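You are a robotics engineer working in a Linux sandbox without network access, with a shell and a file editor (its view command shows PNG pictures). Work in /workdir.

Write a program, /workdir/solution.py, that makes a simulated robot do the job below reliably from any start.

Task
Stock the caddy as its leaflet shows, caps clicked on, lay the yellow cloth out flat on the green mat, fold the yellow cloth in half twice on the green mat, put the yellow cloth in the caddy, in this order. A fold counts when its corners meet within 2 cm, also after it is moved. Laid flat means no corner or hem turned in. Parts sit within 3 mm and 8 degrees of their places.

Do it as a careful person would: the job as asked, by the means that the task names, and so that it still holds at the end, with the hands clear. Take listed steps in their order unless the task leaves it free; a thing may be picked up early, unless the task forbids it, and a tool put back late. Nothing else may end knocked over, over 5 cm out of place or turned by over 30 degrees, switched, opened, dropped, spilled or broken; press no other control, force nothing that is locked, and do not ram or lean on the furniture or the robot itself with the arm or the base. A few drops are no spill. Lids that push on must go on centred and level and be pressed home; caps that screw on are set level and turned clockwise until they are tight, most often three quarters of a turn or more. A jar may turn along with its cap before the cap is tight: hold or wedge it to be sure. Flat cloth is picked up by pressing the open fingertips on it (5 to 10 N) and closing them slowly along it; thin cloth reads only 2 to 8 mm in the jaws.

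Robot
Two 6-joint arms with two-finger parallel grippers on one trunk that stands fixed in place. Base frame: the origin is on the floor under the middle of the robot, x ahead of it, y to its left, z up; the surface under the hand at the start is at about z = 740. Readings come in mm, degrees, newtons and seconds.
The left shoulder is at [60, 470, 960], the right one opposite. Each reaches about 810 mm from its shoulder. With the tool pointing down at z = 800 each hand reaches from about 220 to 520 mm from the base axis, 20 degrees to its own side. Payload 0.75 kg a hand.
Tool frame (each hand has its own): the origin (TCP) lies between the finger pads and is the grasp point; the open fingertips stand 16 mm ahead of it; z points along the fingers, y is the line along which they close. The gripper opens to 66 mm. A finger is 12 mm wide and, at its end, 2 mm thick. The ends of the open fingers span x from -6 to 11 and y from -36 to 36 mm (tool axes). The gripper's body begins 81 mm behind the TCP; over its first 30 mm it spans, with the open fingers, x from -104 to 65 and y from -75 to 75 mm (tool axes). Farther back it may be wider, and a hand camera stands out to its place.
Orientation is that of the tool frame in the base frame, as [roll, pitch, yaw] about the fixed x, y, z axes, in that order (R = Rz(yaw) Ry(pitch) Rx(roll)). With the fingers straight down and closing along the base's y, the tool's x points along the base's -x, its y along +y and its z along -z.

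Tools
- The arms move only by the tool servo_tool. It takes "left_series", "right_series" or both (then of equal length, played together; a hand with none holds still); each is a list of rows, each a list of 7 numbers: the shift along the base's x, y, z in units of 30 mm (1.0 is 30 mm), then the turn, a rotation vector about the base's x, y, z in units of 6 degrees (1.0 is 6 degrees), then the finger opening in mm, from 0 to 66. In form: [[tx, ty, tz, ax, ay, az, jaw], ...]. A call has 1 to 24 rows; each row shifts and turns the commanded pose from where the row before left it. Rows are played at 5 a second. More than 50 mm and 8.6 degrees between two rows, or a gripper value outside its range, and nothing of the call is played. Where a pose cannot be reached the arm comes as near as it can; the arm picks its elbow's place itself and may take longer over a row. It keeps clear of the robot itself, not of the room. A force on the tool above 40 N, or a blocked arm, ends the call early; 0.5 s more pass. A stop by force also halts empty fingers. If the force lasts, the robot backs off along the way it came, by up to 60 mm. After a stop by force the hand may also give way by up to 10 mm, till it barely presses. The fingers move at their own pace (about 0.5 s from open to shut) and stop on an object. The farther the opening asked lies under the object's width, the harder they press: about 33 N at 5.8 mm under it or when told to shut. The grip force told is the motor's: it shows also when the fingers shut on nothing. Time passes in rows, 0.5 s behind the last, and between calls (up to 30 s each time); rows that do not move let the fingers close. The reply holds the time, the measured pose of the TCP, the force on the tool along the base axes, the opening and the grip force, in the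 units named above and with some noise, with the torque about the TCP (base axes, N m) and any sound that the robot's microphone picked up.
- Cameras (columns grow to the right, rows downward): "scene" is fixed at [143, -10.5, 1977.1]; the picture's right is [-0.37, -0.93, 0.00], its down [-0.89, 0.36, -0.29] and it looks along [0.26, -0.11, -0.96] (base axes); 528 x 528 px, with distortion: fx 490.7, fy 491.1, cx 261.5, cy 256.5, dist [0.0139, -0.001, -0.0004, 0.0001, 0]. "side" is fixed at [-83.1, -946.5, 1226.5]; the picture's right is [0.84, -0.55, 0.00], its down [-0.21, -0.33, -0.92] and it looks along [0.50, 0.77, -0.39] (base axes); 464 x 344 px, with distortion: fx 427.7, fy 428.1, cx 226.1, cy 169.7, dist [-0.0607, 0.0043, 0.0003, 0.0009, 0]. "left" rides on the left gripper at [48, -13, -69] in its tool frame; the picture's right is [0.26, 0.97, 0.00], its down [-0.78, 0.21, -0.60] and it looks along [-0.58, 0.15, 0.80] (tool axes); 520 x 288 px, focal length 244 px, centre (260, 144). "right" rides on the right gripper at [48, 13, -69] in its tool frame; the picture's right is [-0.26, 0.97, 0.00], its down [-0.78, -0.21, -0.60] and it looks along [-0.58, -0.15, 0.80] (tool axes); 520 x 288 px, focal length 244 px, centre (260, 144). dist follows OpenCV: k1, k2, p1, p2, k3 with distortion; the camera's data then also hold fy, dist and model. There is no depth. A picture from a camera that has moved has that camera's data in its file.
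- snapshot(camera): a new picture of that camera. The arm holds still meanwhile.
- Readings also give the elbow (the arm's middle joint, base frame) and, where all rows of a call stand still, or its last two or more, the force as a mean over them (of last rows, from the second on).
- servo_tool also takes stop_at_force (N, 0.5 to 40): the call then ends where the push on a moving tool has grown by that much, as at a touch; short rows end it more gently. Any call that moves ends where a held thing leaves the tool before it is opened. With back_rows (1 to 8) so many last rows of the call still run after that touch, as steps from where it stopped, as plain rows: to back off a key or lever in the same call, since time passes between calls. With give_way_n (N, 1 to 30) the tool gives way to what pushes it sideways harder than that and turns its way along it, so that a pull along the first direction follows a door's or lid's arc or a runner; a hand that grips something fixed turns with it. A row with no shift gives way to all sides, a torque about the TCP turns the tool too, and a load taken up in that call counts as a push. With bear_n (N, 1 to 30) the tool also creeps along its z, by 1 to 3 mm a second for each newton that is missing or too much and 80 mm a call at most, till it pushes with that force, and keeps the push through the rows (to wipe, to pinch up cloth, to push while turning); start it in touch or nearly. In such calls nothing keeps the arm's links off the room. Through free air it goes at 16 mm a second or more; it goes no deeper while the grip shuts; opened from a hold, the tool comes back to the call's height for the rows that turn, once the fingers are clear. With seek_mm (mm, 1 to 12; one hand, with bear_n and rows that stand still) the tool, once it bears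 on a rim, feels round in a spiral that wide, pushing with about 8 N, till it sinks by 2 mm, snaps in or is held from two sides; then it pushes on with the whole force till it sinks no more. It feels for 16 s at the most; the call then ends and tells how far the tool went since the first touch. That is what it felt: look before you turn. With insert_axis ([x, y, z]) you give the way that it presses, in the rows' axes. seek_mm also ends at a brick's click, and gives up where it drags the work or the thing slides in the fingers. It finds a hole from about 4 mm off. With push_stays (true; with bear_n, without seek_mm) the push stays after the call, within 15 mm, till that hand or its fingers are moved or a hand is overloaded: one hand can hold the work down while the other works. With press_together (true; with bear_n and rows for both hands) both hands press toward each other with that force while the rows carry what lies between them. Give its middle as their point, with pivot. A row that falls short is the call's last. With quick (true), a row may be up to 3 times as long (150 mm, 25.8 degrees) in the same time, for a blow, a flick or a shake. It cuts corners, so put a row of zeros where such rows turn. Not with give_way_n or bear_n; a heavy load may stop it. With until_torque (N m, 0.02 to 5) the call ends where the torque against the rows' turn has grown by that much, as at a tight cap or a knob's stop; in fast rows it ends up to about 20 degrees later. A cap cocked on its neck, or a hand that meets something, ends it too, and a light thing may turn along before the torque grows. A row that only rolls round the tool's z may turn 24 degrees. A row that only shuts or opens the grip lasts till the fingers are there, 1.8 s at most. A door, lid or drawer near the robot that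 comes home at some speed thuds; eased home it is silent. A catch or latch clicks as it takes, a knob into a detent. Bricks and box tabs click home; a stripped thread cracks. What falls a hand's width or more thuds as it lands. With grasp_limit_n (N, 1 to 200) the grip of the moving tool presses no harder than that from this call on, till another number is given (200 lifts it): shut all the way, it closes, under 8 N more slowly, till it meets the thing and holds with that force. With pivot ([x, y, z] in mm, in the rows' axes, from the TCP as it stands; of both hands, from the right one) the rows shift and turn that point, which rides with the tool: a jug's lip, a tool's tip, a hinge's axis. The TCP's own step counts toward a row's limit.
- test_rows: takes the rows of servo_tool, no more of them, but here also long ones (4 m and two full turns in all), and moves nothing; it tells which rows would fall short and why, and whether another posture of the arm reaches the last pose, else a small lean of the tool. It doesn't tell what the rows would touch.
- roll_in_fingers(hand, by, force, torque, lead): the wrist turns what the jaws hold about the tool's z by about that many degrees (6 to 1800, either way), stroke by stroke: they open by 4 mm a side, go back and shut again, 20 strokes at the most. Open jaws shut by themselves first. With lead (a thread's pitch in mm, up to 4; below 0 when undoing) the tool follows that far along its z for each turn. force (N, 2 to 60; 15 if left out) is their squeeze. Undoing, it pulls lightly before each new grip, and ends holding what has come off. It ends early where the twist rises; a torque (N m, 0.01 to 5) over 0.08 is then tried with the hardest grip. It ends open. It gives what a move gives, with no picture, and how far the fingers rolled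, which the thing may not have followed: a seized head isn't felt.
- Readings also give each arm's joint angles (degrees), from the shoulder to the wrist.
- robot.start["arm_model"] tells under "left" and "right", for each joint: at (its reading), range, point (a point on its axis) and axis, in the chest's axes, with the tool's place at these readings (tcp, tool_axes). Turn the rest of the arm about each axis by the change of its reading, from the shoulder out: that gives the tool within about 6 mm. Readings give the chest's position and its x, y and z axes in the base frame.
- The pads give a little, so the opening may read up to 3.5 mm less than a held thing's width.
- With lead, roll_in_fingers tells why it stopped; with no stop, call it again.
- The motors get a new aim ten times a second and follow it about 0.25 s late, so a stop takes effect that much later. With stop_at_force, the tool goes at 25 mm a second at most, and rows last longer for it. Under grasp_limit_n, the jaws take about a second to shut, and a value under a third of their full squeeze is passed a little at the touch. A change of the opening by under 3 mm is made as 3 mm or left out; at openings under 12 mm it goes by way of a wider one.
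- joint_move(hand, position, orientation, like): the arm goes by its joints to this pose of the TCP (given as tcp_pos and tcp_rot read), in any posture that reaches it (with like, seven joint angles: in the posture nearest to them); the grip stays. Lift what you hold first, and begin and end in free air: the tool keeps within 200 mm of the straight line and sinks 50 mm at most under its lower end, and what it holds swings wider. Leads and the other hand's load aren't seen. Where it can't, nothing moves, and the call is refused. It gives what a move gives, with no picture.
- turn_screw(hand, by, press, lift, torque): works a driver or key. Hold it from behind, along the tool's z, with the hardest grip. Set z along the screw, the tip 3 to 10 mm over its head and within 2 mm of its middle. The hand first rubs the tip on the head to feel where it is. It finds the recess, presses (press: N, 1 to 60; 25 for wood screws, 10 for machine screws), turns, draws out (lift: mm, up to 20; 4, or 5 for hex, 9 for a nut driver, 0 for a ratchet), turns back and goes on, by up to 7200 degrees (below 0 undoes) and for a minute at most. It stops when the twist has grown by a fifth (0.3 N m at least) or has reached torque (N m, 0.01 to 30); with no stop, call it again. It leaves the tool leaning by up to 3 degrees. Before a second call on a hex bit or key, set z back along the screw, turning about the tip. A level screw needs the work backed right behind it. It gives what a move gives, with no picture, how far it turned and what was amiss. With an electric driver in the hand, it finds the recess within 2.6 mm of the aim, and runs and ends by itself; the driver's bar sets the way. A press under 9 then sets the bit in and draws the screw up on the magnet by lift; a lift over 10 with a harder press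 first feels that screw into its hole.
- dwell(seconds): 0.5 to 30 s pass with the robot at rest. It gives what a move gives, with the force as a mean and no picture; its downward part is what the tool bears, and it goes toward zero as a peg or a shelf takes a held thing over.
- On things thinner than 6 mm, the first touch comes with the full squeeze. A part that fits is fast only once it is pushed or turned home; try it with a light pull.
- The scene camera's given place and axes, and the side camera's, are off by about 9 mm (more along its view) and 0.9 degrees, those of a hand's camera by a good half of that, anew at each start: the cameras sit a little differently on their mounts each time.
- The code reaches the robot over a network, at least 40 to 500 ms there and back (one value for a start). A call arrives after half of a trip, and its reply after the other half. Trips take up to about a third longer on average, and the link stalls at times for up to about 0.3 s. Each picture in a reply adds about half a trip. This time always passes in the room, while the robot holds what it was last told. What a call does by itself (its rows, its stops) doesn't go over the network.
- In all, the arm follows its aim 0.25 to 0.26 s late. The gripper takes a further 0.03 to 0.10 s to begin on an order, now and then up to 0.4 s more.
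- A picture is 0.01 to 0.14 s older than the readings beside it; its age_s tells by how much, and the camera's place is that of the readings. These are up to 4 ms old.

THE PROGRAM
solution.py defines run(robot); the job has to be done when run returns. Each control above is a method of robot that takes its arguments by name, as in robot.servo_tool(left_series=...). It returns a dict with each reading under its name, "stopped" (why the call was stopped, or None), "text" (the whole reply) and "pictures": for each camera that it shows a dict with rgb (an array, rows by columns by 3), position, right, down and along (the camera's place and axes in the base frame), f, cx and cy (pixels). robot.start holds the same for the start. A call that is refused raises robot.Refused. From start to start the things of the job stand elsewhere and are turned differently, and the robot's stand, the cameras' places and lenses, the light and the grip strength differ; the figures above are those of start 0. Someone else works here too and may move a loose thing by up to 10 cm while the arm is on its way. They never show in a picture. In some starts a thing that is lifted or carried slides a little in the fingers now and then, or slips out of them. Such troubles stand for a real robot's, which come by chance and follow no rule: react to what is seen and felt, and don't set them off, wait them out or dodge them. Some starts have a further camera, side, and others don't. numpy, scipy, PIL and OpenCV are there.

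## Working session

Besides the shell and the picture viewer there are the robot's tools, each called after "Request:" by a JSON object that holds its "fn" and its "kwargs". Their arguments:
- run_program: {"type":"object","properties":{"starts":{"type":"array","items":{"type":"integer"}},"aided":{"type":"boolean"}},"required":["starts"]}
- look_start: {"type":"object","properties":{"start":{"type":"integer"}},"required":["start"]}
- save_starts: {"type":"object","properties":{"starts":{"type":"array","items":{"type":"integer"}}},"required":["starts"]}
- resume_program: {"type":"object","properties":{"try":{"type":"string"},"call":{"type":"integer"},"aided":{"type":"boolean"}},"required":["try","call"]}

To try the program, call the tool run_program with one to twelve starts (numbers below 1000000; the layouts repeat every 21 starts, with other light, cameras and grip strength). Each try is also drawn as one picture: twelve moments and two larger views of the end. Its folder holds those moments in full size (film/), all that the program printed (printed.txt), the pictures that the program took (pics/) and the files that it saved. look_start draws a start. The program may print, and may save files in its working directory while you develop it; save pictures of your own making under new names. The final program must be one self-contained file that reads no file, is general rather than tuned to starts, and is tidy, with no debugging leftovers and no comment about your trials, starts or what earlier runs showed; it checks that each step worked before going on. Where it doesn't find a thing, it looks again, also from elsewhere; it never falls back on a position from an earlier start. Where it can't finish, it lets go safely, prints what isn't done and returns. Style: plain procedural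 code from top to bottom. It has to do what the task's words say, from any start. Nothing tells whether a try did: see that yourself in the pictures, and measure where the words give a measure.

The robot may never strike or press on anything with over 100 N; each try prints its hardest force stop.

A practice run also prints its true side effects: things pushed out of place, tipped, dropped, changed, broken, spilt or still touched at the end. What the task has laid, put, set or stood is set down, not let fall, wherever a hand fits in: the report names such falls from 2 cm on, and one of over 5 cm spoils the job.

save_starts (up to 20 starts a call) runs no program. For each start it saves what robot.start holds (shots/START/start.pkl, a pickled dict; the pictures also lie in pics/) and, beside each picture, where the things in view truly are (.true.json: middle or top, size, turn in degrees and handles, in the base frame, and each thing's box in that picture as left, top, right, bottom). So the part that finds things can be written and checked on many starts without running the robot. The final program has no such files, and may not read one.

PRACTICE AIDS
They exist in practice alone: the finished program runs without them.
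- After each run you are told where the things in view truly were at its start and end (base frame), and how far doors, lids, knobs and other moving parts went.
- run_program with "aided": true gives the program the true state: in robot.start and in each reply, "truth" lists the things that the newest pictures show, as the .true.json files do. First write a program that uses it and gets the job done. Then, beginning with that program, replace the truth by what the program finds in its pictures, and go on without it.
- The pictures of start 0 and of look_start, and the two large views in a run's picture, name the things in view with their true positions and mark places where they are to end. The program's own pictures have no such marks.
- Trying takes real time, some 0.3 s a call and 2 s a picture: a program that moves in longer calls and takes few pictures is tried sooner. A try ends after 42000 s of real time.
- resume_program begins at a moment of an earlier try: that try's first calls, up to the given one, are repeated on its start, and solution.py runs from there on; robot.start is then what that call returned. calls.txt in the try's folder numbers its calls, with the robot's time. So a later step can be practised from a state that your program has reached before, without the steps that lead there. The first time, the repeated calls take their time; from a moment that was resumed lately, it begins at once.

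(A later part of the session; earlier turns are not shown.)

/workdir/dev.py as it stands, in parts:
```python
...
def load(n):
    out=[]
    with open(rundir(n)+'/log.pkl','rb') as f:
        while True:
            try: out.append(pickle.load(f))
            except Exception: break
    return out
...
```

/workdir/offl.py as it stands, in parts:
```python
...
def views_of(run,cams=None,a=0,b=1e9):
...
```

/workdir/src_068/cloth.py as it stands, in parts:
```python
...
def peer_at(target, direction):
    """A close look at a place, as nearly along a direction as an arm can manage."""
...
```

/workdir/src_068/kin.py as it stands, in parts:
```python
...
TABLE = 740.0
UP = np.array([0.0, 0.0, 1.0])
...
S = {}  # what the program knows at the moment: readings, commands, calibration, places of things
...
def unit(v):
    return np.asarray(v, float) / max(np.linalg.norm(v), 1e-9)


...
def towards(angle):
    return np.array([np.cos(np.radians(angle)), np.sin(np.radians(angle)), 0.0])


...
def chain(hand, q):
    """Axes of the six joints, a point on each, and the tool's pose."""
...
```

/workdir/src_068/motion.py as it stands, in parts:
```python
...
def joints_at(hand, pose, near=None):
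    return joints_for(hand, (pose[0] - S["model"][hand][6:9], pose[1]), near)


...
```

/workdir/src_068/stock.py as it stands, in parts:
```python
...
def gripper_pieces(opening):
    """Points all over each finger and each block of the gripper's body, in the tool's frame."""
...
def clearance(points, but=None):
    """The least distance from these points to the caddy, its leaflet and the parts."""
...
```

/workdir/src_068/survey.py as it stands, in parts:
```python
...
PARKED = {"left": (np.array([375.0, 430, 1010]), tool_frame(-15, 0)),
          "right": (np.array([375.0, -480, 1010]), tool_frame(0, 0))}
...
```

```bash
cd /workdir && grep -h "peer" runs/068_start11[5-9]/dbg.txt | head -40; cat > t128.py <<'E'
# clearance between the two close looks
from offl import *
import pickle
V=pickle.load(open('views068.pkl','rb'))
log=[]
def swing(goals,jaw=None): log.extend(goals.items())
def go(*a,**k): pass
def lift_off(*a): pass
for run in sorted({v['run'] for v in V}):
    views_of('runs/'+run,['left'],0,5); real=look; look=lambda h:None
    for v in V:
        if v['run']==run and v['k']=='B':
            c=v['corners']; i=np.argmax(c@towards(45)); axes=[unit(c[i]-c[i-k]) for k in (1,3)]; P=[]
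            for slope in (2,1):
                peer_at(c[i]+12*UP-18*sum(axes),[0,-1,-slope]); P.append(log[-1])
            def way(h,a,b):
                ps=[chain(h,q)[2] for q in np.linspace(joints_at(h,a),joints_at(h,b),12)]; pts=[np.vstack(gripper_pieces(66))@R.T+p+S['model'][h][6:9] for p,R in ps]
                return round(min(clearance(x) for x in pts)),round(min(x[:,2].min() for x in pts)-TABLE)
            (h,a),(g,b)=P
            print(run[-3:],v['where'],h,g,a[0].round(),b[0].round(),way(h,a,b) if h==g else (way(h,a,PARKED[h]),way(g,PARKED[g],b)),way(g,b,PARKED[g]),way(h,a,PARKED[h]))
    look=real
E
python3 t128.py
```

```text
[772 1439s]   peer left 28 [405. 343. 834.] [-0.  -0.7 -0.7]
[778 1451s]   peer left 39 [307. 245. 813.] [ 0.8  0.2 -0.5]
[807 1504s]   peer right 30 [ 515. -155.  857.] [ 0.1 -0.4 -0.9]
[813 1518s]   peer right 37 [ 522. -121.  834.] [ 0.  -0.7 -0.7]
[819 1525s]   peer right 45 [ 525. -177.  864.] [-0.  -0.2 -1. ]
[825 1533s]   peer right 35 [ 428. -208.  813.] [ 0.8  0.1 -0.5]
[831 1542s]   peer right 31 [ 461. -275.  813.] [ 0.5  0.6 -0.5]
[971 1574s]   peer left 28 [420. 344. 834.] [-0.  -0.7 -0.7]
[977 1584s]   peer left 41 [322. 247. 813.] [ 0.8  0.2 -0.5]
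[1004 1627s]   peer right 47 [539. -91. 861.] [-0.1 -0.3 -1. ]
[1010 1639s]   peer left 57 [502.  48. 862.] [ 0.2 -0.8 -0.5]
[1015 1647s]   peer right 61 [ 490. -162.  851.] [ 0.4  0.3 -0.9]
[1021 1656s]   peer right 32 [ 436. -130.  813.] [ 0.8  0.1 -0.5]
[1027 1664s]   peer right 31 [ 470. -196.  813.] [ 0.5  0.6 -0.5]
[1024 1549s]   peer left 28 [411. 343. 834.] [-0.  -0.7 -0.7]
[1030 1559s]   peer left 40 [313. 245. 813.] [ 0.8  0.2 -0.5]
[1057 1601s]   peer right 30 [ 522. -168.  857.] [ 0.1 -0.4 -0.9]
[1063 1612s]   peer right 36 [ 529. -133.  834.] [ 0.  -0.7 -0.7]
[1069 1618s]   peer right 46 [ 533. -188.  864.] [-0.  -0.2 -1. ]
[1075 1624s]   peer right 35 [ 435. -220.  813.] [ 0.8  0.1 -0.5]
[1081 1632s]   peer right 31 [ 469. -287.  813.] [ 0.5  0.6 -0.5]
[520 924s]   peer left 28 [425. 327. 834.] [-0.  -0.7 -0.7]
[526 936s]   peer left 39 [326. 229. 813.] [ 0.8  0.2 -0.5]
[555 990s]   peer right 31 [ 530. -157.  857.] [-0.1 -0.4 -0.9]
[561 1004s]   peer right 42 [ 528. -130.  843.] [ 0.  -0.6 -0.8]
[567 1011s]   peer right 46 [ 529. -176.  864.] [-0.  -0.2 -1. ]
[573 1019s]   peer right 34 [ 431. -207.  813.] [ 0.8  0.1 -0.5]
[579 1028s]   peer right 31 [ 465. -274.  813.] [ 0.5  0.6 -0.5]
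[443 624s]   peer left 28 [411. 340. 834.] [-0.  -0.7 -0.7]
[449 633s]   peer left 40 [312. 242. 813.] [ 0.8  0.2 -0.5]
[478 675s]   peer right 29 [ 510. -137.  851.] [-0.  -0.5 -0.9]
[484 686s]   peer right 36 [ 508. -112.  834.] [ 0.  -0.7 -0.7]
[490 692s]   peer right 43 [ 521. -178.  865.] [-0.1 -0.1 -1. ]
[496 697s]   peer right 35 [ 414. -200.  813.] [ 0.8  0.1 -0.5]
[502 705s]   peer right 31 [ 447. -266.  813.] [ 0.5  0.6 -0.5]
[721 1037s]   peer left 28 [411. 341. 834.] [-0.  -0.7 -0.7]
[727 1046s]   peer left 40 [313. 244. 813.] [ 0.8  0.2 -0.5]
[756 1089s]   peer right 29 [ 510. -139.  851.] [-0.  -0.5 -0.9]
[762 1100s]   peer right 36 [ 508. -114.  834.] [ 0.  -0.7 -0.7]
[768 1106s]   peer right 43 [ 522. -179.  865.] [-0.1 -0.1 -1. ]Traceback (most recent call last):
  File "/workdir/t128.py", line 15, in <module>
    peer_at(c[i]+12*UP-18*sum(axes),[0,-1,-slope]); P.append(log[-1])
    ~~~~~~~^^^^^^^^^^^^^^^^^^^^^^^^^^^^^^^^^^^^^^^
  File "<string>", line 217, in peer_at
  File "<string>", line 138, in swing
  File "<string>", line 128, in sweep
  File "<string>", line 84, in send
  File "<string>", line 13, in call
AttributeError: 'FakeRobot' object has no attribute 'servo_tool'
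```

```bash
cd /workdir && sed -i 's/^from offl import \*/exec(open("offl.py").read())/' t128.py && python3 t128.py
```

```text
115 mat left left [398. 319. 891.] [403. 340. 874.] (224, 117) (224, 117) (241, 135)
115 caddy right right [ 515. -155.  897.] [ 518. -122.  874.] (37, 117) (28, 117) (40, 141)
116 mat left left [411. 320. 891.] [416. 341. 874.] (215, 117) (215, 117) (232, 135)
116 caddy right left [539. -91. 901.] [498.  45. 902.] ((32, 146), (115, 143)) (115, 143) (32, 146)
117 mat left left [403. 318. 891.] [409. 339. 874.] (225, 117) (225, 117) (242, 135)
117 caddy right right [ 522. -168.  897.] [ 526. -135.  874.] (37, 117) (30, 117) (41, 141)
118 mat left left [415. 303. 891.] [421. 324. 874.] (211, 117) (211, 117) (227, 135)
118 caddy right right [ 530. -157.  897.] [ 521. -123.  874.] (38, 117) (39, 117) (38, 141)
119 mat left left [403. 315. 891.] [408. 336. 874.] (225, 117) (225, 117) (242, 135)
119 caddy right right [ 510. -137.  891.] [ 505. -115.  874.] (47, 117) (43, 117) (40, 135)
119 mat left left [403. 317. 891.] [409. 338. 874.] (225, 117) (225, 117) (241, 135)
119 caddy right right [ 510. -139.  891.] [ 505. -117.  874.] (45, 117) (41, 117) (40, 135)
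119 mat left left [406. 308. 891.] [411. 329. 874.] (222, 117) (222, 117) (239, 135)
119 caddy right right [ 519. -148.  891.] [ 513. -127.  874.] (38, 117) (33, 117) (38, 135)
120 mat left left [410. 312. 891.] [416. 333. 874.] (215, 117) (215, 117) (232, 135)
120 caddy right right [ 525. -152.  891.] [ 519. -130.  874.] (39, 117) (35, 117) (39, 135)
120 mat left left [399. 316. 891.] [405. 337. 874.] (226, 117) (226, 117) (243, 135)
120 caddy right right [ 522. -171.  897.] [ 525. -138.  874.] (37, 117) (30, 117) (40, 141)
121 mat left left [410. 315. 891.] [416. 337. 874.] (220, 117) (220, 117) (237, 135)
121 caddy right right [ 542. -163.  897.] [ 535. -140.  883.] (34, 127) (35, 127) (34, 141)
122 mat left left [413. 316. 891.] [419. 337. 874.] (215, 117) (215, 117) (232, 135)
122 caddy right right [ 525. -174.  897.] [ 528. -141.  874.] (37, 117) (30, 117) (40, 141)
122 mat left left [408. 308. 891.] [413. 329. 874.] (221, 117) (221, 117) (237, 135)
122 caddy right right [ 526. -177.  897.] [ 529. -144.  874.] (35, 117) (27, 117) (37, 141)
123 mat left left [416. 311. 891.] [422. 332. 874.] (226, 117) (226, 117) (243, 135)
123 mat left left [414. 313. 891.] [420. 335. 874.] (228, 117) (228, 117) (244, 135)
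123 caddy right right [ 539. -188.  891.] [ 533. -167.  874.] (43, 117) (42, 117) (40, 135)
124 mat left left [407. 317. 891.] [412. 338. 874.] (221, 117) (221, 117) (237, 135)
124 caddy right right [ 532. -220.  891.] [ 527. -199.  874.] (30, 117) (32, 117) (30, 135)
125 mat left left [409. 315. 891.] [414. 336. 874.] (226, 117) (226, 117) (243, 135)
125 caddy right right [ 539. -177.  897.] [ 545. -154.  883.] (29, 127) (30, 127) (34, 141)
125 mat left left [411. 318. 891.] [417. 340. 874.] (224, 117) (224, 117) (240, 135)
125 caddy right right [ 531. -158.  897.] [ 522. -125.  874.] (37, 117) (39, 117) (37, 141)
126 mat left left [401. 317. 891.] [407. 339. 874.] (224, 117) (224, 117) (240, 135)
126 caddy right right [ 530. -216.  891.] [ 524. -194.  874.] (29, 117) (30, 117) (29, 135)
```

```bash
cd /workdir && python3 strip.py solution.py && python3 lint.py solution.py; wc solution.py; cat strip.py lint.py; sed -n 1,215p solution.py
```

```text
2396 lines; longest 128
unused ['run']
duplicates []
  2395  14834 113129 solution.py
# strip.py [out]: src without the development lines -> final file
import ast,sys,re
DEV={'dbg','report','shots'}
src=''.join(open(f'/workdir/src/{m}.py').read().rstrip('\n')+'\n\n\n' for m in 'kin cam motion calib survey parts stock cloth fold main'.split())
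lines=src.split('\n');drop=set(i for i,l in enumerate(lines) if l.endswith('# dev'))
keep=set()
for node in ast.walk(ast.parse(src)):
    if isinstance(node,ast.stmt) and not hasattr(node,'body'):
        dev=isinstance(node,ast.Expr) and isinstance(node.value,ast.Call) and getattr(node.value.func,'id','') in DEV
        (drop if dev else keep).update(range(node.lineno-1,node.end_lineno))
for i in sorted(drop&keep):
    if not lines[i].endswith('# dev'): print('MIXED',lines[i])
out='\n'.join(l for i,l in enumerate(lines) if i not in drop)
out=re.sub(r'\n{4,}','\n\n\n',out).strip('\n')+'\n'
out=open('/workdir/src/head.txt').read()+out
tree=ast.parse(out)
names=[n.id for n in ast.walk(tree) if isinstance(n,ast.Name) and isinstance(n.ctx,ast.Load)]
for n in tree.body:
    ds=[n.name] if isinstance(n,(ast.FunctionDef,ast.ClassDef)) else [t.id for a in getattr(n,'targets',[]) for t in ast.walk(a) if isinstance(t,ast.Name)]
    for d in ds:
        if d not in names and d!='run': print('unused',d)
    if isinstance(n,ast.FunctionDef):
        st={x.id for x in ast.walk(n) if isinstance(x,ast.Name) and isinstance(x.ctx,ast.Store)}|{a.arg for x in ast.walk(n) if isinstance(x,ast.arguments) for a in x.args}
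        ld={x.id for x in ast.walk(n) if isinstance(x,ast.Name) and isinstance(x.ctx,ast.Load)}
        if st-ld-{'_'}: print('unused in',n.name,st-ld-{'_'})
for k in set(re.findall(r'S\["([^"]+)"\]',out)):
    if out.count(f'"{k}"')<2 and f'{k}=' not in out: print('S key once',k)
open(sys.argv[1] if len(sys.argv)>1 else '/workdir/final.py','w').write(out)
print(len(out.split('\n')),'lines; longest',max(map(len,out.split('\n'))))
import ast,builtins,sys,symtable
src=open(sys.argv[1] if len(sys.argv)>1 else 'solution.py').read()
top=symtable.symtable(src,'s','exec');defined={s.get_name() for s in top.get_symbols() if s.is_assigned() or s.is_imported() or s.is_namespace()}
used=set()
def walk(t):
    for s in t.get_symbols():
        if s.is_referenced() and (s.is_global() or t is top):
            used.add(s.get_name())
            if s.get_name() not in defined and not hasattr(builtins,s.get_name()) and s.get_name()!='LOG': print('undefined',s.get_name(),'in',t.get_name())
    for c in t.get_children(): walk(c)
walk(top)
if len(sys.argv)>1: print('unused',sorted(defined-used))
import collections,ast as _a
_c=collections.Counter(n.name for n in _a.parse(open('solution.py').read()).body if isinstance(n,_a.FunctionDef))
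print('duplicates',[k for k,v in _c.items() if v>1 and k not in('run',)])
"""Stocks the cleaning caddy, then lays the cloth out flat, folds it twice and puts it in the caddy.

Both arms and their cameras are first calibrated on the caddy. Each part is found by its colours and outline, and is
steered into its seat under the eye of both hand cameras. The cloth is lifted and laid down until its outline is a
square with sharp corners. Each fold is looked at before the next step, and one that is askew is done anew.
"""

from itertools import product

import numpy as np
import cv2
from scipy import ndimage
from scipy.optimize import least_squares
from scipy.spatial.distance import cdist
from scipy.spatial.transform import Rotation

# Lengths are in mm and angles in degrees. A pose is a pair (position, rotation matrix).

HANDS = ("left", "right")
LEFTWARD = {"left": 1, "right": -1}
TABLE = 740.0
UP = np.array([0.0, 0.0, 1.0])
SHOULDER = {"left": np.array([60.0, 470.0, 960.0]), "right": np.array([60.0, -470.0, 960.0])}
UPPER_ARM = np.array([59.55, 0.0, 300.0])
FOREARM = 300.0
HAND_LENGTH = 199.7
FLANGE_TO_TOOL = np.array([[0.0, 0, 1], [0, 1, 0], [-1, 0, 0]])
JOINT_LOW = np.array([-170, -100, 20, -170, -100, -170])
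JOINT_HIGH = np.array([170, 67, 172, 170, 122, 170])
OPEN = 66.0
TIP = 16.0

S = {}  # what the program knows at the moment: readings, commands, calibration, places of things


# ---------------------------------------------------------------- geometry and kinematics

def unit(v):
    return np.asarray(v, float) / max(np.linalg.norm(v), 1e-9)


def wrap(angle):
    return (angle + 180.0) % 360.0 - 180.0


def heading(v):
    return np.degrees(np.arctan2(v[1], v[0]))


def towards(angle):
    return np.array([np.cos(np.radians(angle)), np.sin(np.radians(angle)), 0.0])


def at(xy, z):
    return np.array([xy[0], xy[1], z], float)


def turn(vector):
    return cv2.Rodrigues(np.radians(np.asarray(vector, float)))[0]


def turn_vector(R):
    return Rotation.from_matrix(R).as_rotvec(degrees=True)


def tool_frame(azimuth, lean, roll=0.0):
    """Fingers leaning from straight down towards azimuth; without roll they close along a level line."""
    return turn([0, 0, azimuth]) @ turn([0, -lean, 0]) @ turn([0, 0, roll]) @ np.diag([-1.0, 1, -1])


def chain(hand, q):
    """Axes of the six joints, a point on each, and the tool's pose."""
    R = turn([0, 0, q[0]])
    axes = [UP, R[:, 1], R[:, 1]]
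    elbow = SHOULDER[hand] + R @ turn([0, q[1], 0]) @ UPPER_ARM
    R = R @ turn([0, q[1] + q[2] - 90, 0])
    wrist = elbow + FOREARM * R[:, 0]
    axes.append(R[:, 0])
    R = R @ turn([q[3], 0, 0])
    axes.append(R[:, 1])
    R = R @ turn([0, q[4], 0]) @ turn([q[5], 0, 0])
    axes.append(R[:, 0])
    points = [SHOULDER[hand], SHOULDER[hand], elbow, wrist, wrist, wrist]
    return np.array(axes), np.array(points), (wrist + HAND_LENGTH * R[:, 0], R @ FLANGE_TO_TOOL)


def joints_for(hand, pose, near=None):
    """Joint angles for a pose, elbow up, with the wrist turned nearest to `near`."""
    p, R = pose
    d = p - HAND_LENGTH * R[:, 2] - SHOULDER[hand]
    upper, span = np.linalg.norm(UPPER_ARM), np.linalg.norm(d)
    rise = np.degrees(np.arctan2(d[2], np.hypot(d[0], d[1])))
    at_shoulder = np.degrees(np.arccos(np.clip((upper**2 + span**2 - FOREARM**2) / (2 * upper * span), -1, 1)))
    at_wrist = np.degrees(np.arccos(np.clip((FOREARM**2 + span**2 - upper**2) / (2 * FOREARM * span), -1, 1)))
    q0 = heading(d)
    q1 = np.degrees(np.arctan2(UPPER_ARM[2], UPPER_ARM[0])) - rise - at_shoulder
    q2 = at_wrist - rise + 90 - q1
    M = (turn([0, 0, q0]) @ turn([0, at_wrist - rise, 0])).T @ R @ FLANGE_TO_TOOL.T
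    q3, q5 = np.degrees([np.arctan2(M[1, 0], -M[2, 0]), np.arctan2(M[0, 1], M[0, 2])])
    q4 = np.degrees(np.arccos(np.clip(M[0, 0], -1, 1)))
    options = [np.array([q0, q1, q2, q3, q4, q5]), np.array([q0, q1, q2, q3 + 180, -q4, q5 + 180])]
    if near is None:
        options[1][3:] = wrap(options[1][3:])
        return min(options, key=lambda q: abs(q[3]))
    return min((near + wrap(q - near) for q in options), key=lambda q: np.abs(q - near).sum())


def within_limits(hand, q):
    read = q - S["model"][hand][:6]
    return bool(np.all(read >= JOINT_LOW) and np.all(read <= JOINT_HIGH))


def blend(a, b, s):
    return a[0] + s * (b[0] - a[0]), turn(s * turn_vector(b[1] @ a[1].T)) @ a[1]


# ---------------------------------------------------------------- cameras and outlines

def project(view, points):
    """Pixels (column, row) of points; those behind the camera go far off the picture."""
    c = (points - view["t"]) @ view["R"]
    depth = c[..., 2:]
    xy = np.where(depth > 5, c[..., :2] / np.maximum(depth, 5), 50.0)
    r2 = np.minimum((xy**2).sum(-1, keepdims=True), 1.5)
    return xy * (1 + view["k"][0] * r2 + view["k"][1] * r2**2) * view["f"] + view["centre"]


def sample(image, pixels, outside=0.0, order=1):
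    return ndimage.map_coordinates(image, [pixels[..., 1], pixels[..., 0]], order=order, cval=outside)


def raw_view(name, picture):
    """A picture with its camera as the robot reports it."""
    u, _, v = np.linalg.svd(np.array([picture["right"], picture["down"], picture["along"]], float).T)
    return {"name": name, "rgb": picture["rgb"], "R": u @ v, "t": np.array(picture["position"], float),
            "f": np.array([picture["f"], picture.get("fy", picture["f"])], float),
            "centre": np.array([picture["cx"], picture["cy"]]) - 0.5, "k": list(picture.get("dist", [0, 0]))[:2],
            "free": np.ones(picture["rgb"].shape[:2], np.float32)}


def nudged(view, x):
    """The view with its camera turned (x[:3]) and shifted (x[3:6]) in its own axes."""
    return dict(view, R=view["R"] @ turn(x[:3]), t=view["t"] + view["R"] @ x[3:6])


def line_samples(a, b, outward, step):
    """Rows of (point, tangent, outward direction) along a straight edge."""
    count = max(2, int(np.linalg.norm(b - a) / step))
    points = a + ((np.arange(count) + 0.5) / count)[:, None] * (b - a)
    return np.c_[points, np.tile(np.r_[unit(b - a), outward], (count, 1))]


def box_outline(low, high, eye, step):
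    """Samples of those edges of an upright box that form its outline seen from `eye`."""
    ends, out = np.array([low, high], float), []
    for along in range(3):
        i, j = (along + 1) % 3, (along + 2) % 3
        for si in (0, 1):
            for sj in (0, 1):
                if ((eye[i] > ends[si, i]) == si) == ((eye[j] > ends[sj, j]) == sj):
                    continue
                a, outward = ends[0].copy(), np.zeros(3)
                a[i], a[j] = ends[si, i], ends[sj, j]
                outward[i], outward[j] = 2 * si - 1, 2 * sj - 1
                b = a.copy()
                b[along] = ends[1, along]
                out.append(line_samples(a, b, outward, step))
    return np.vstack(out)


def find_edges(view, image, samples, radius, least):
    """Searches across each sample for the place where `image` rises outwards.

    Returns the pixels found, the outline's normals and which samples found an edge."""
    points = samples[:, :3]
    start = project(view, points)
    along = project(view, points + 0.5 * samples[:, 3:6]) - start
    along /= np.maximum(np.linalg.norm(along, axis=1, keepdims=True), 1e-9)
    normal = along[:, ::-1] * [1, -1]
    normal *= np.sign(((project(view, points + 0.5 * samples[:, 6:9]) - start) * normal).sum(1))[:, None]
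    steps = np.arange(-radius - 1, radius + 1.01, 0.5)
    line = start[:, None] + steps[:, None] * normal[:, None]
    profile = sum(sample(image, line + k * along[:, None], np.nan) for k in (-1, 0, 1)) / 3
    free = sample(view["free"], line, order=0)
    rise = np.nan_to_num(profile[:, 2:] - profile[:, :-2]) * free[:, 1:-1]
    steps = steps[1:-1]
    row = np.arange(len(points))
    best = np.clip((rise * np.exp(-0.7 * (steps / radius)**2)).argmax(1), 1, len(steps) - 2)
    before, peak, after = rise[row, best - 1], rise[row, best], rise[row, best + 1]
    offset = steps[best] + 0.5 * np.clip(0.5 * (before - after) / np.minimum(before - 2 * peak + after, -1e-6), -1, 1)
    found = (peak > least) & (free[:, len(steps) // 2 + 1] > 0) & (peak >= before) & (peak >= after)
    return start + offset[:, None] * normal, normal, found


def edge_errors(view, points, pixels, normals):
    return ((project(view, points) - pixels) * normals).sum(1)


# ---------------------------------------------------------------- moving the arms

PLAY = np.array([0.05, 0.55, 0.45, 0.15, 0.15, 0.0])  # how far each joint trails its command through friction
STIFFNESS = np.array([5.0, 5, 4, 2.5, 2, 2.5])  # N m for each degree that a joint is held back


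class Stuck(Exception):
    """The step at hand cannot be carried on."""


def call(tool, **arguments):
    try:
        reply = getattr(S["robot"], tool)(**arguments)
    except S["robot"].Refused as refusal:
        raise Stuck(f"{tool} was refused: {refusal}")
    if "time" in reply:
        S["reading"] = reply
```

```bash
cd /workdir && sed -n '/^# -* .*calibrat/,/^# -* stocking/p' solution.py | head -620
```

```text
# ---------------------------------------------------------------- the caddy, and calibration on it

# In the caddy's own frame: origin under its middle, x towards the rack.
CADDY_LOW, CADDY_HIGH = np.array([-133.0, -100, 0]), np.array([133.0, 100, 28])
RACK_LOW, RACK_HIGH = np.array([72.0, -97, 4]), np.array([130.0, 97, 26])
TRAY_MIDDLE, TRAY_HALF = np.array([-29.0, 0, 4]), np.array([101.0, 97])
MODEL_SPREAD = np.array([1.2, 0.8, 0.8, 2.5, 2.5, 2.5, 14, 5, 3, 0.4, 0.4, 0.4, 4, 4, 7])


def from_caddy(points, caddy=None):
    x, y, yaw = S["caddy"] if caddy is None else caddy
    return points @ turn([0, 0, yaw]).T + [x, y, TABLE]


def to_caddy(points, caddy=None):
    x, y, yaw = S["caddy"] if caddy is None else caddy
    return (points - [x, y, TABLE]) @ turn([0, 0, yaw])


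def camera_in_tool(hand):
    side = 1 if hand == "right" else -1
    u, _, v = np.linalg.svd([[-0.2557 * side, -0.7759, -0.5768], [0.9668, -0.205 * side, -0.1526 * side],
                             [0, -0.5967, 0.8025]])
    return {"R": u @ v, "t": np.array([48, 12.7 * side, -69.5])}


def finger_outline(opening):
    """Samples of the fingertips' edges that the hand's own camera sees, in the tool's frame."""
    out = []
    for side in (-1, 1):
        y = opening / 2
        far, near = np.array([0.1, side * (y + 0.35), 16]), np.array([10.0, side * (y + 0.55), 16.4])
        inner, outer = np.array([-0.347, side * 0.09, -1]), np.array([0.216, side * 0.4, -1])
        back = near + [0, side * 0.5, 0]
        out += [line_samples(far + inner, far + 25 * inner, [-1, -side, 0], 2),
                line_samples(0.9 * far + 0.1 * near, 0.15 * far + 0.85 * near, [0, -side, 3], 1),
                line_samples(back + outer, back + 19 * outer, [1, side, 1], 2)]
    return np.vstack(out)


def clear_of_fingers(view, opening):
    camera = nudged(dict(view, **camera_in_tool(view["name"])), S["model"][view["name"]][9:])
    hidden = np.zeros(view["rgb"].shape[:2], np.uint8)
    for side in (-1, 1):
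        finger = np.array([[0, 0, 16], [10, 1, 16.5], [-24, 6, -54], [22, 22, -26], [28, 24, -40], [27, 24, -52],
                           [27, 4, -52], [-20, 25, -54]])
        pixels = project(camera, (finger + [0, opening / 2, 0]) * [1, side, 1])
        cv2.fillConvexPoly(hidden, cv2.convexHull(np.clip(pixels, -3000, 3000).astype(np.int32)), 1)
    margin = 9 if view["name"] in S["fingers"] else 31
    return (1 - cv2.dilate(hidden, np.ones((margin, margin), np.uint8))).astype(np.float32)


def calibrated(raw, model):
    """A hand camera's view put right by a model: six joint offsets, a shift, and the camera's seat."""
    axes, points, _ = raw["chain"]
    view = nudged(raw, model[9:])
    for axis, point, offset in list(zip(axes, points, model))[::-1]:
        R = turn(axis * offset)
        view["R"], view["t"] = R @ view["R"], point + R @ (view["t"] - point)
    view["t"] = view["t"] + model[6:9]
    return view


def look(name):
    raw = raw_view(name, call("snapshot", camera=name)["pictures"][name])
    if name not in HANDS:
        return nudged(raw, S["model"][name])
    raw["chain"] = chain(name, read_joints(name))
    raw["free"] = clear_of_fingers(raw, reading(name, "gripper_width"))
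    return dict(calibrated(raw, S["model"][name]), raw=raw)


def fit_mount(hand, views):
    """Finds how the camera sits on the hand from the outline of the open fingers."""
    background = np.max([view["rgb"].max(2) for view in views], 0)
    image = cv2.GaussianBlur(np.minimum(background, 130).astype(np.float32), (0, 0), 0.7)
    camera = dict(views[0], **camera_in_tool(hand), free=np.ones(image.shape, np.float32))
    samples, x = finger_outline(OPEN), np.zeros(6)
    for radius in (40, 25, 12, 6, 3):
        pixels, normals, found = find_edges(nudged(camera, x), image, samples, radius, 6)
        edges = samples[found, :3], pixels[found], normals[found]
        x = least_squares(lambda x: np.r_[softened(edge_errors(nudged(camera, x), *edges), radius / 6),
                                          0.5 * x / MODEL_SPREAD[9:]], x).x
    S["model"][hand][9:] = x
    S["fingers"][hand] = camera, edges


def softened(errors, scale):
    """Errors whose squares grow ever more slowly beyond `scale`, so that strays count little."""
    return np.sign(errors) * scale * np.sqrt(np.log1p((errors / scale)**2))


def grid(xs, ys, z):
    return np.array([[x, y, z] for x in xs for y in ys], float)


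def caddy_patches(view):
    """Pairs of points on and round the caddy and a map of the colour that belongs there."""
    _, sat, val = hue_sat_val(view)
    level = mat_brightness(view)
    white = ramp(sat, 0.28, 0.18) * ramp(val, 0.9 * level, 1.2 * level)
    dark = ramp(val, 0.75 * level, 0.55 * level) * ramp(sat, 0.6, 0.45)
    around = np.vstack([grid(np.linspace(-130, 110, 8), (-116, 116), 10), grid([-152], np.linspace(-90, 90, 6), 10)])
    patches = [(grid(np.linspace(-120, 52, 6), np.linspace(-88, 88, 6), 8), white),
               (grid((80, 101, 122), np.linspace(-88, 88, 8), 27), dark), (around, mat_colour(view))]
    return [(points, np.where(view["free"] > 0, cv2.blur(colour, (3, 3)), 0.4)) for points, colour in patches]


def search_caddy(view, near, within):
    """The caddy's place (x, y, yaw) that best explains a view, and its score from 0 to 1."""
    patches = caddy_patches(view)
    best, score = np.array(near), 0.0
    for reach, step, yaws in ((within, 15, np.arange(-24, 25, 8)), (16, 4, np.arange(-6, 7, 2))):
        shifts = grid(*[np.arange(-reach, reach + 1, step)] * 2, 0)
        centre, score = best, 0.0
        for yaw in yaws:
            caddy = centre + [0, 0, yaw]
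            scores = np.mean([sample(colour, project(view, from_caddy(points, caddy) + shifts[:, None]), 0.3, 0).mean(1)
                              for points, colour in patches], 0)
            if scores.max() > score:
                best, score = caddy + shifts[scores.argmax()], scores.max()
    return best, score


def aimed_at_caddy(view, reach, count):
    """The view with its camera turned so that the caddy appears where it is known to be: the likeliest ways."""
    patches = [(from_caddy(points), colour) for points, colour in caddy_patches(view)]
    angles = np.linspace(-reach, reach, 13)
    turns = np.array([[a, b, c, 0, 0, 0] for a in angles for b in angles for c in angles[2:11:2]])
    scores = np.array([sum(sample(colour, project(nudged(view, x), points), 0.4, 0).mean() for points, colour in patches)
                       for x in turns])
    chosen = []
    for _ in range(count):
        x = turns[scores.argmax()]
        scores[np.linalg.norm(turns - x, axis=1) < 0.35 * reach] = 0
        chosen.append(nudged(view, x))
    return chosen


def greenness(view):
    rgb = view["rgb"] * S["gain"].get(view["name"], np.ones(3))
    return cv2.GaussianBlur((rgb[..., 1] - rgb[..., 0]).astype(np.float32), (0, 0), 0.7)


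def brightness(view):
    return cv2.GaussianBlur(view["rgb"].min(2).astype(np.float32), (0, 0), 0.6)


def caddy_edges(view, radius, caddy=None):
    """Points of the caddy's outline and the rack's, in the caddy's frame, with their pixels and normals."""
    eye = to_caddy(view["t"], caddy)
    shell, rack = box_outline(CADDY_LOW, CADDY_HIGH, eye, 6), box_outline(RACK_LOW, RACK_HIGH, eye, 4)
    at_rim = eye + (rack[:, :3] - eye) * ((CADDY_HIGH[2] - eye[2]) / (rack[:, 2:3] - eye[2]))
    hidden = (np.abs(at_rim[:, :2]) > RACK_HIGH[:2] + 0.5).any(1)
    rack[hidden & (rack[:, 0] > RACK_LOW[0]), 2] = CADDY_HIGH[2]
    rack = rack[~hidden | (rack[:, 0] > RACK_LOW[0]) & (rack[:, 5] == 0)]
    R = turn([0, 0, (S["caddy"] if caddy is None else caddy)[2]])
    edges = []
    for samples, image, least in ((shell, greenness(view), 5), (rack, brightness(view), 10)):
        placed = np.c_[from_caddy(samples[:, :3], caddy), samples[:, 3:6] @ R.T, samples[:, 6:] @ R.T]
        pixels, normals, found = find_edges(view, image, placed, radius, least)
        edges.append((samples[found, :3], pixels[found], normals[found]))
    return tuple(np.vstack(column) for column in zip(*edges))


def fitted_to_caddy(view, radii, spread=(3, 3, 3, 12, 12, 12)):
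    """The view with its camera moved so that the caddy's outline fits, and the edges that agree."""
    x = np.zeros(6)
    for radius in radii:
        points, pixels, normals = caddy_edges(nudged(view, x), radius)
        placed = from_caddy(points)
        x = least_squares(lambda x: np.r_[softened(edge_errors(nudged(view, x), placed, pixels, normals), radius / 5),
                                          x / spread], x).x
    good = np.abs(edge_errors(nudged(view, x), placed, pixels, normals)) < 1.0
    return nudged(view, x), (points[good], pixels[good], normals[good])


def adjust(hand, sightings, free_caddy, scale=1.0):
    """Fits a hand's model, and if asked the caddy's place, to the edges seen in several views."""
    camera, fingers = S["fingers"][hand]

    def errors(x):
        caddy = S["caddy"] + x[15:] * free_caddy
        seen = [edge_errors(calibrated(raw, x[:15]), from_caddy(points, caddy), pixels, normals)
                for raw, (points, pixels, normals) in sightings]
        return np.r_[0.35 * softened(np.concatenate(seen), scale),
                     softened(edge_errors(nudged(camera, x[9:15]), *fingers), 0.5),
                     0.6 * x[:15] / MODEL_SPREAD, 0.001 * x[15:]]

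    x = least_squares(errors, np.r_[S["model"][hand], 0, 0, 0], x_scale="jac").x
    S["model"][hand], S["caddy"] = x[:15], S["caddy"] + x[15:] * free_caddy


def learn_colour_cast(name, views):
    floor = from_caddy(grid(np.linspace(-95, 40, 8), np.linspace(-65, 65, 8), 4))
    seen = []
    for view in views:
        pixels = project(view, floor)
        rgb = np.stack([sample(view["rgb"][..., c], pixels, order=0) for c in range(3)], 1).astype(float)
        seen += [c / c.mean() for c, free in zip(rgb, sample(view["free"], pixels, order=0))
                 if free and 0.62 * c.max() < c.min() and 90 < c.max() < 250]
    S["gain"][name] = 1 / np.median(seen, 0) if len(seen) > 10 else np.ones(3)


def first_sight(view, near, within):
    """Finds the caddy in a view whose colour cast is not known yet."""
    found = []
    for warmth in (-0.1, 0, 0.1, 0.2):
        S["gain"][view["name"]] = np.array([1 - warmth, 1, 1 + warmth])
        found.append(search_caddy(dict(view), near, within))
    S["caddy"] = max(found, key=lambda option: option[1])[0]
    learn_colour_cast(view["name"], [view])


def calibrate_from(hand, views, free_caddy):
    """Calibrates an arm from its camera's views of the caddy. Returns the number of views that fit well."""
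    raws = [view["raw"] for view in views]
    fit_mount(hand, raws)
    learn_colour_cast(hand, views)
    for raw in raws:
        raw["free"] = clear_of_fingers(raw, OPEN)
    sightings = []
    for raw in raws:
        view = calibrated(raw, S["model"][hand])
        fits = [fitted_to_caddy(v, (9, 6, 4, 2.5))[1] for v in [view] + aimed_at_caddy(view, 8, 3)]
        sightings.append((raw, max(fits, key=lambda edges: len(edges[0]))))
    for scale in (20, 2):
        adjust(hand, [sighting for sighting in sightings if len(sighting[1][0]) > 60] or sightings, free_caddy, scale)
    for radius in (4, 2.5):
        sightings = [(raw, caddy_edges(calibrated(raw, S["model"][hand]), radius)) for raw in raws]
        adjust(hand, sightings, free_caddy)
    views = [calibrated(raw, S["model"][hand]) for raw in raws]
    learn_colour_cast(hand, views)
    agreeing = [(np.abs(edge_errors(view, from_caddy(points), pixels, normals)) < 1).sum()
                for view, (_, (points, pixels, normals)) in zip(views, sightings)]
    return views, sum(count > 60 for count in agreeing)


def begin(robot):
    S.clear()
    S.update(robot=robot, reading=robot.start, sounds="", gain={}, fingers={}, feet={}, seated=[], held=[],
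             jaw={hand: OPEN for hand in HANDS},
             play={hand: np.zeros(6) for hand in HANDS}, push={hand: np.zeros(3) for hand in HANDS},
             model={"left": np.zeros(15), "right": np.zeros(15), "scene": np.zeros(6)})


# ---------------------------------------------------------------- looking round

PARKED = {"left": (np.array([375.0, 430, 1010]), tool_frame(-15, 0)),
          "right": (np.array([375.0, -480, 1010]), tool_frame(0, 0))}
# Views of the caddy: azimuth from the line from the shoulder, lean, distance, and the point looked at (caddy's x).
CALIBRATION_VIEWS = {"right": [(-20, 0, 440, 0), (-55, 0, 400, 0), (-25, 15, 300, 80), (10, 20, 320, 70),
                               (30, 0, 360, 20), (-5, -20, 380, 0)],
                     "left": [(0, 8, 450, 0), (-30, 15, 420, 0), (-8, 28, 390, 20), (9, 12, 420, 40)]}


def hidden_share(hand, pose, eye):
    """How much of the place of work an arm in this pose hides from an eye."""
    joints = [*chain(hand, joints_at(hand, pose))[1][1:4], pose[0]]
    arm = np.vstack([np.linspace(a, b, 8) for a, b in zip(joints, joints[1:])]) - eye
    places = np.vstack([grid(np.linspace(370, 660, 8), np.linspace(-400, -120, 8), TABLE),
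                        grid(np.linspace(280, 600, 6), np.linspace(-110, 230, 6), TABLE)])
    rays = np.array([unit(place - eye) for place in places])
    return (np.linalg.norm(np.cross(arm[:, None], rays), axis=2).min(0) < 65).mean()


def plan_aside(eye):
    """Poses out of the scene camera's way for those arms that are in it when parked."""
    aside = {}
    for hand, side in LEFTWARD.items():
        poses = [(at(SHOULDER[hand] + radius * towards(side * by), z), tool_frame(side * by, 0))
                 for by, radius, z in product((0, 35, 70), (315, 230), (1010, 1130))]
        shares = [hidden_share(hand, pose, eye) + 0.004 * i for i, pose in enumerate(poses)]
        if min(shares) < hidden_share(hand, PARKED[hand], eye) - 0.06:
            aside[hand] = poses[np.argmin(shares)]
    return aside


def overview():
    """The scene camera's view with the arms out of its way. They end parked."""
    swing(PARKED, OPEN)
    swing(S["aside"])
    view = look("scene")
    swing({hand: PARKED[hand] for hand in S["aside"]})
    return view


def radial(hand, point):
    return heading(point[:2] - SHOULDER[hand][:2])


def viewpoint(hand, target, azimuth, lean, distance, lowest=905.0):
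    """A reachable pose from which the hand's camera has `target` between the fingers."""
    camera = camera_in_tool(hand)
    for _ in range(30):
        pose = pose_with(camera["t"] + distance * camera["R"][:, 2], target, tool_frame(azimuth, lean))
        wrist_bend = joints_at(hand, pose)[4]
        if pose[0][2] < lowest:
            distance += 12
        elif np.linalg.norm(pose[0] - HAND_LENGTH * pose[1][:, 2] - SHOULDER[hand]) > 575 or wrist_bend > 119:
            lean, distance = lean + 2, distance + 4
        elif (pose[0][0] < 270 or not reachable(hand, pose)) and wrist_bend < 113:
            lean -= 3
        else:
            break
    return pose


def look_from(hand, pose):
    swing({hand: pose}, OPEN)
    return look(hand)


def calibrate(hand, unsure):
    """Calibrates an arm on the caddy, whose place is unsure by so many mm. Returns the views, and how many fit well."""
    views, S["model"][hand] = [], np.zeros(15)
    for azimuth, lean, distance, x in CALIBRATION_VIEWS[hand]:
        target = from_caddy(np.array([x, 0.0, 10.0]))
        views.append(look_from(hand, viewpoint(hand, target, radial(hand, target) + azimuth, lean, distance)))
        if unsure and len(views) == 1:
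            first_sight(views[0], S["caddy"], unsure)
    return calibrate_from(hand, views, unsure > 0)


# ---------------------------------------------------------------- finding the parts

# Profiles from the foot up: height, radius and the colour above that height. For the flat brush, half its thickness.
PROFILES = {
    "bottle": [(0, 17, "blue"), (28, 17, "pale"), (68, 17, "blue"), (75, 16.5, "blue"), (82, 11, "pale"),
               (86, 11, "pale"), (87, 9, "pale"), (96, 9, "pale"), (97, 6, "pale"), (106, 6, "pale")],
    "tube": [(0, 12, "pale"), (72, 12, "pale"), (73, 11, "pale"), (76, 11, "pale"), (77, 8, "any"), (83, 8, "any")],
    "brush": [(0, 7, "yellow"), (30, 7, "yellow"), (58, 5, "any"), (67, 5, "dark"), (68, 4.2, "dark"), (90, 4.2, "dark")],
    "puffer": [(0, 14, "red"), (26, 14, "red"), (32, 18, "red"), (40, 20.4, "red"), (48, 21, "red"), (57, 19.6, "red"),
               (65, 16, "red"), (71, 11, "red"), (75, 4.5, "dark"), (112, 1.5, "dark")],
    "lid": [(0, 12.3, "green"), (16, 12.3, "green")],
    "cap": [(0, 11, "orange"), (24, 11, "orange")]}
BRUSH_HALF_WIDTH = 12.6
HUES = {"blue": (205, 22, 0.5), "red": (0, 13, 0.6), "orange": (23, 9, 0.45), "yellow": (45, 10, 0.62),
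        "green": (122, 17, 0.45), "cloth": (40, 17, 0.4)}


def colour_map(view, colour):
    """How much each pixel looks like a colour, from 0 to 1."""
    maps = view.setdefault("maps", {})
    if colour not in maps:
        hue, sat, val = hue_sat_val(view)
        level = mat_brightness(view)
        if colour == "mat":
            maps[colour] = mat_colour(view) * (1 - colour_map(view, "green"))
        elif colour == "any":
            maps[colour] = 1 - colour_map(view, "mat")
        elif colour == "pale":
            maps[colour] = ramp(sat, 0.3 + 0.12 * hue_near(hue, 80, 45), 0.2) * ramp(val, 0.5 * level, 0.7 * level)
        elif colour == "dark":
            maps[colour] = ramp(val, 0.75 * level, 0.55 * level) * ramp(sat, 0.55, 0.4)
        else:
            middle, width, least = HUES[colour]
            dim = 0.35 * level if colour == "cloth" else 0.08
            maps[colour] = hue_near(hue, middle, width) * ramp(sat, least - 0.08, least + 0.08) * ramp(val, dim, 1.6 * dim)
    return maps[colour]


def height_of(name):
    return PROFILES[name][-1][0]


def section(name, z):
    """Radius and colour at a height."""
    heights, radii, colours = zip(*PROFILES[name])
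    return np.interp(z, heights, radii), colours[np.searchsorted(heights, z, "right") - 1]


def rings(name, step=4.0):
    """Points on a part's surface in its own frame, ring above ring."""
    heights = np.union1d([row[0] for row in PROFILES[name]], np.arange(0, height_of(name), step))
    round_ = np.array([towards(a) for a in np.arange(0, 360, 7.5)])
    square = round_ / np.linalg.norm(round_, 5, axis=1, keepdims=True)
    radii = [section(name, z)[0] for z in heights]
    return np.array([(square * [r, BRUSH_HALF_WIDTH, 0] if name == "brush" else r * round_) + z * UP
                     for r, z in zip(radii, heights)])


def part_evidence(view, name, feet):
    """For each place of the foot: how far a view speaks for the part standing there, and how much of it is in sight."""
    facing = at((view["t"] - feet).T, np.zeros(len(feet))).T
    facing /= np.maximum(np.linalg.norm(facing, axis=1, keepdims=True), 1e-6)
    across = np.cross(facing, UP)
    total, seen, levels = np.zeros(len(feet)), np.zeros(len(feet)), np.linspace(0.1, 0.92, 7) * height_of(name)
    for z in levels:
        radius, colour = section(name, z)
        like, mat = colour_map(view, colour), colour_map(view, "mat")
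        wide = 1.3 * (BRUSH_HALF_WIDTH if name == "brush" else radius) + 4
        inside = project(view, feet + z * UP + radius * np.array([0.6 * facing + k * across for k in (-0.5, 0.5)]))
        outside = project(view, feet + z * UP + wide * np.array([-across, across]))
        free = sample(view["free"], inside, order=0).mean(0)
        total += free * ((sample(like, inside) - 0.7 * sample(mat, inside)).mean(0)
                         - 0.8 * (sample(like, outside) * sample(view["free"], outside, order=0)).mean(0))
        seen += free
    ground = project(view, feet + 30 * np.array([-across, across, facing]))
    total += 0.25 * seen * (sample(colour_map(view, "mat"), ground).max(0) - 1)
    return total / len(levels), seen / len(levels)


def part_scores(name, views, feet):
    """How well the views together speak for a part at each place of its foot; and the evidence of each view."""
    evidence = np.array([part_evidence(view, name, feet) for view in views])
    return evidence[:, 0].sum(0) / (evidence[:, 1].sum(0) + 0.08 * len(views)), evidence


def search_part(name, views, near, reach):
    """The place near another at which a part's colours fit best, and its score."""
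    for span, step in ((reach, 3), (6, 1)):
        feet = near + grid(*[np.arange(-span, span + 1, step)] * 2, 0)
        scores = part_scores(name, views, feet)[0]
        near = feet[scores.argmax()]
    return near, scores.max()


def silhouette(view, points):
    """Those points of a stack of rings that lie on its outline in a view: their indices, pixels and normals."""
    pixels = project(view, points)
    low = np.clip(pixels.reshape(-1, 2).min(0), -300, 800) - 8
    scaled = np.clip((pixels - low) * 3, 0, 3000)
    mask = np.zeros(tuple(scaled.reshape(-1, 2).max(0)[::-1].astype(int) + 24), np.uint8)
    for pair in zip(scaled, scaled[1:]):
        cv2.fillConvexPoly(mask, cv2.convexHull(np.rint(np.vstack(pair)).astype(np.int32)), 1)
    depth = cv2.distanceTransform(mask, cv2.DIST_L2, 5)
    scaled = scaled.reshape(-1, 2)
    chosen = np.flatnonzero(sample(depth, scaled) < 1.8)
    slope = np.gradient(cv2.GaussianBlur(mask.astype(np.float32), (0, 0), 4))
    normals = -np.c_[sample(slope[1], scaled[chosen]), sample(slope[0], scaled[chosen])]
    normals /= np.maximum(np.linalg.norm(normals, axis=1, keepdims=True), 1e-9)
    _, spread = np.unique(np.rint(scaled[chosen] / 6), axis=0, return_index=True)
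    return chosen[spread], pixels.reshape(-1, 2)[chosen[spread]], normals[spread]


def colour_borders(view, name, pose, own):
    """Points on the near side of a part where one colour meets another: as `silhouette`, with the colour inside."""
    out = []
    for below, above in zip(PROFILES[name], PROFILES[name][1:]):
        if below[2] != above[2] and above[1] > 4.6:
            ring = own[own[:, 0, 2] == above[0]][0]
            placed = ring @ pose[1].T + pose[0]
            outward = np.cross(np.roll(placed, -1, 0) - np.roll(placed, 1, 0), pose[1][:, 2])
            near = np.flatnonzero([unit(n) @ unit(view["t"] - p) > 0.25 for n, p in zip(outward, placed)])
            way, colour = (-1, above[2]) if below[2] in ("pale", "any") else (1, below[2])
            for k in near:
                before, here, after, up = project(view, np.array([placed[k - 1], placed[k], placed[(k + 1) % len(ring)],
                                                                  placed[k] + way * pose[1][:, 2]]))
                normal = unit((after - before)[::-1] * [1, -1])
                out.append((ring[k], here, normal * np.sign(normal @ (up - here)), colour))
    return out


def part_edges(view, name, pose, radius, hidden=None):
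    """Points of a part's edges in its own frame with the pixels found for them and normals; and how many were sought.

    Points between the two heights in `hidden` are left out."""
    own = rings(name)
    chosen, start, normals = silhouette(view, own @ pose[1].T + pose[0])
    sought = [(point, pixel, normal, section(name, point[2])[1])
              for point, pixel, normal in zip(own.reshape(-1, 3)[chosen], start, normals)]
    points, start, normals, colours = map(np.array, zip(*sought, *colour_borders(view, name, pose, own)))
    steps = np.arange(-radius - 2, radius + 2.01, 0.5)
    line = start[:, None] + steps[:, None] * normals[:, None]
    rgb = cv2.GaussianBlur(view["rgb"].astype(np.float32), (0, 0), 0.7)
    profile = np.stack([sample(rgb[..., c], line) for c in range(3)], -1)
    change = np.linalg.norm(profile[:, 5:-3] - profile[:, 3:-5], axis=2)
    like = np.zeros(line.shape[:2])
    for colour in set(colours):
        like[colours == colour] = sample(colour_map(view, colour), line[colours == colour])
    free = sample(view["free"], line, order=0)
    change *= free[:, 8:] * free[:, :-8]
    steps = steps[4:-4]
    strength = change * (0.1 + like[:, :-8]) * (1.25 - like[:, 8:]) * np.exp(-0.7 * (steps / radius)**2)
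    row, best = np.arange(len(points)), np.clip(strength.argmax(1), 1, len(steps) - 2)
    before, peak, after = change[row, best - 1], change[row, best], change[row, best + 1]
    offset = steps[best] + 0.5 * np.clip(0.5 * (before - after) / np.minimum(before - 2 * peak + after, -1e-6), -1, 1)
    in_sight = free[:, free.shape[1] // 2] > 0
    if hidden:
        in_sight &= (points[:, 2] < hidden[0]) | (points[:, 2] > hidden[1])
    found = (strength[row, best] > 3) & in_sight
    return (points[found], (start + offset[:, None] * normals)[found], normals[found]), in_sight.sum()


def fit_part(name, views, pose_for, spread, start, radii=(6, 4, 2.5)):
    """Fits the numbers that `pose_for` turns into a pose. Returns them and the share of the outline that agrees."""
    x = np.array(start, float)

    def errors(x):
        p, R = pose_for(x)
        return np.concatenate([edge_errors(view, e[0] @ R.T + p, *e[1:]) for view, (e, _) in zip(views, edges)])

    for radius in radii:
        edges = [part_edges(view, name, pose_for(x), radius) for view in views]
        x = least_squares(lambda x: np.r_[softened(errors(x), radius / 4), (x - start) / spread], x, x_scale=spread).x
    return x, (np.abs(errors(x)) < 1.3).sum() / max(sum(count for _, count in edges), 25)


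def standing(x):
    return at(x, TABLE), turn([0, 0, x[2]])


def fit_standing(name, views, foot):
    """Place and yaw of a part that stands near `foot`, and how well that fits."""
    fits = [fit_part(name, views, standing, np.array([8, 8, 40.0]), [foot[0], foot[1], yaw])
            for yaw in (np.arange(-75, 90, 30) if name == "brush" else [0])]
    return max(fits, key=lambda fit: fit[1])


def find_part(name, views):
    """Where on the mat a part stands, or None. Its colours suggest places, and its outline decides between them."""
    x, y, _ = S["caddy"]
    feet = grid(np.arange(S["front"] + 14, x + 160, 6), np.arange(y - 300, y + 480, 6), TABLE)
    feet = feet[(np.abs(to_caddy(feet)[:, :2]) > CADDY_HIGH[:2] + 5).any(1)]
    (scores, evidence), highest, best = part_scores(name, views, feet), 0.7, None
    for _ in range(3):
        i = scores.argmax()
        speaks, seen = evidence[:, :, i].T
        clearest = [views[k] for k in np.argsort(-seen - 0.3 * speaks)[:3] if seen[k] > 0.3]
        if clearest and scores[i] > max(0.15, highest - 1):
            foot, score = search_part(name, views, feet[i], 0)
            place, fit = fit_standing(name, clearest, foot)
            if fit > 0.4 and score + fit > highest:
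                highest, best = score + fit, at(place, TABLE)
        scores[np.linalg.norm(feet - feet[i], axis=1) < 35] = -1
    return best


# ---------------------------------------------------------------- stocking the caddy
```

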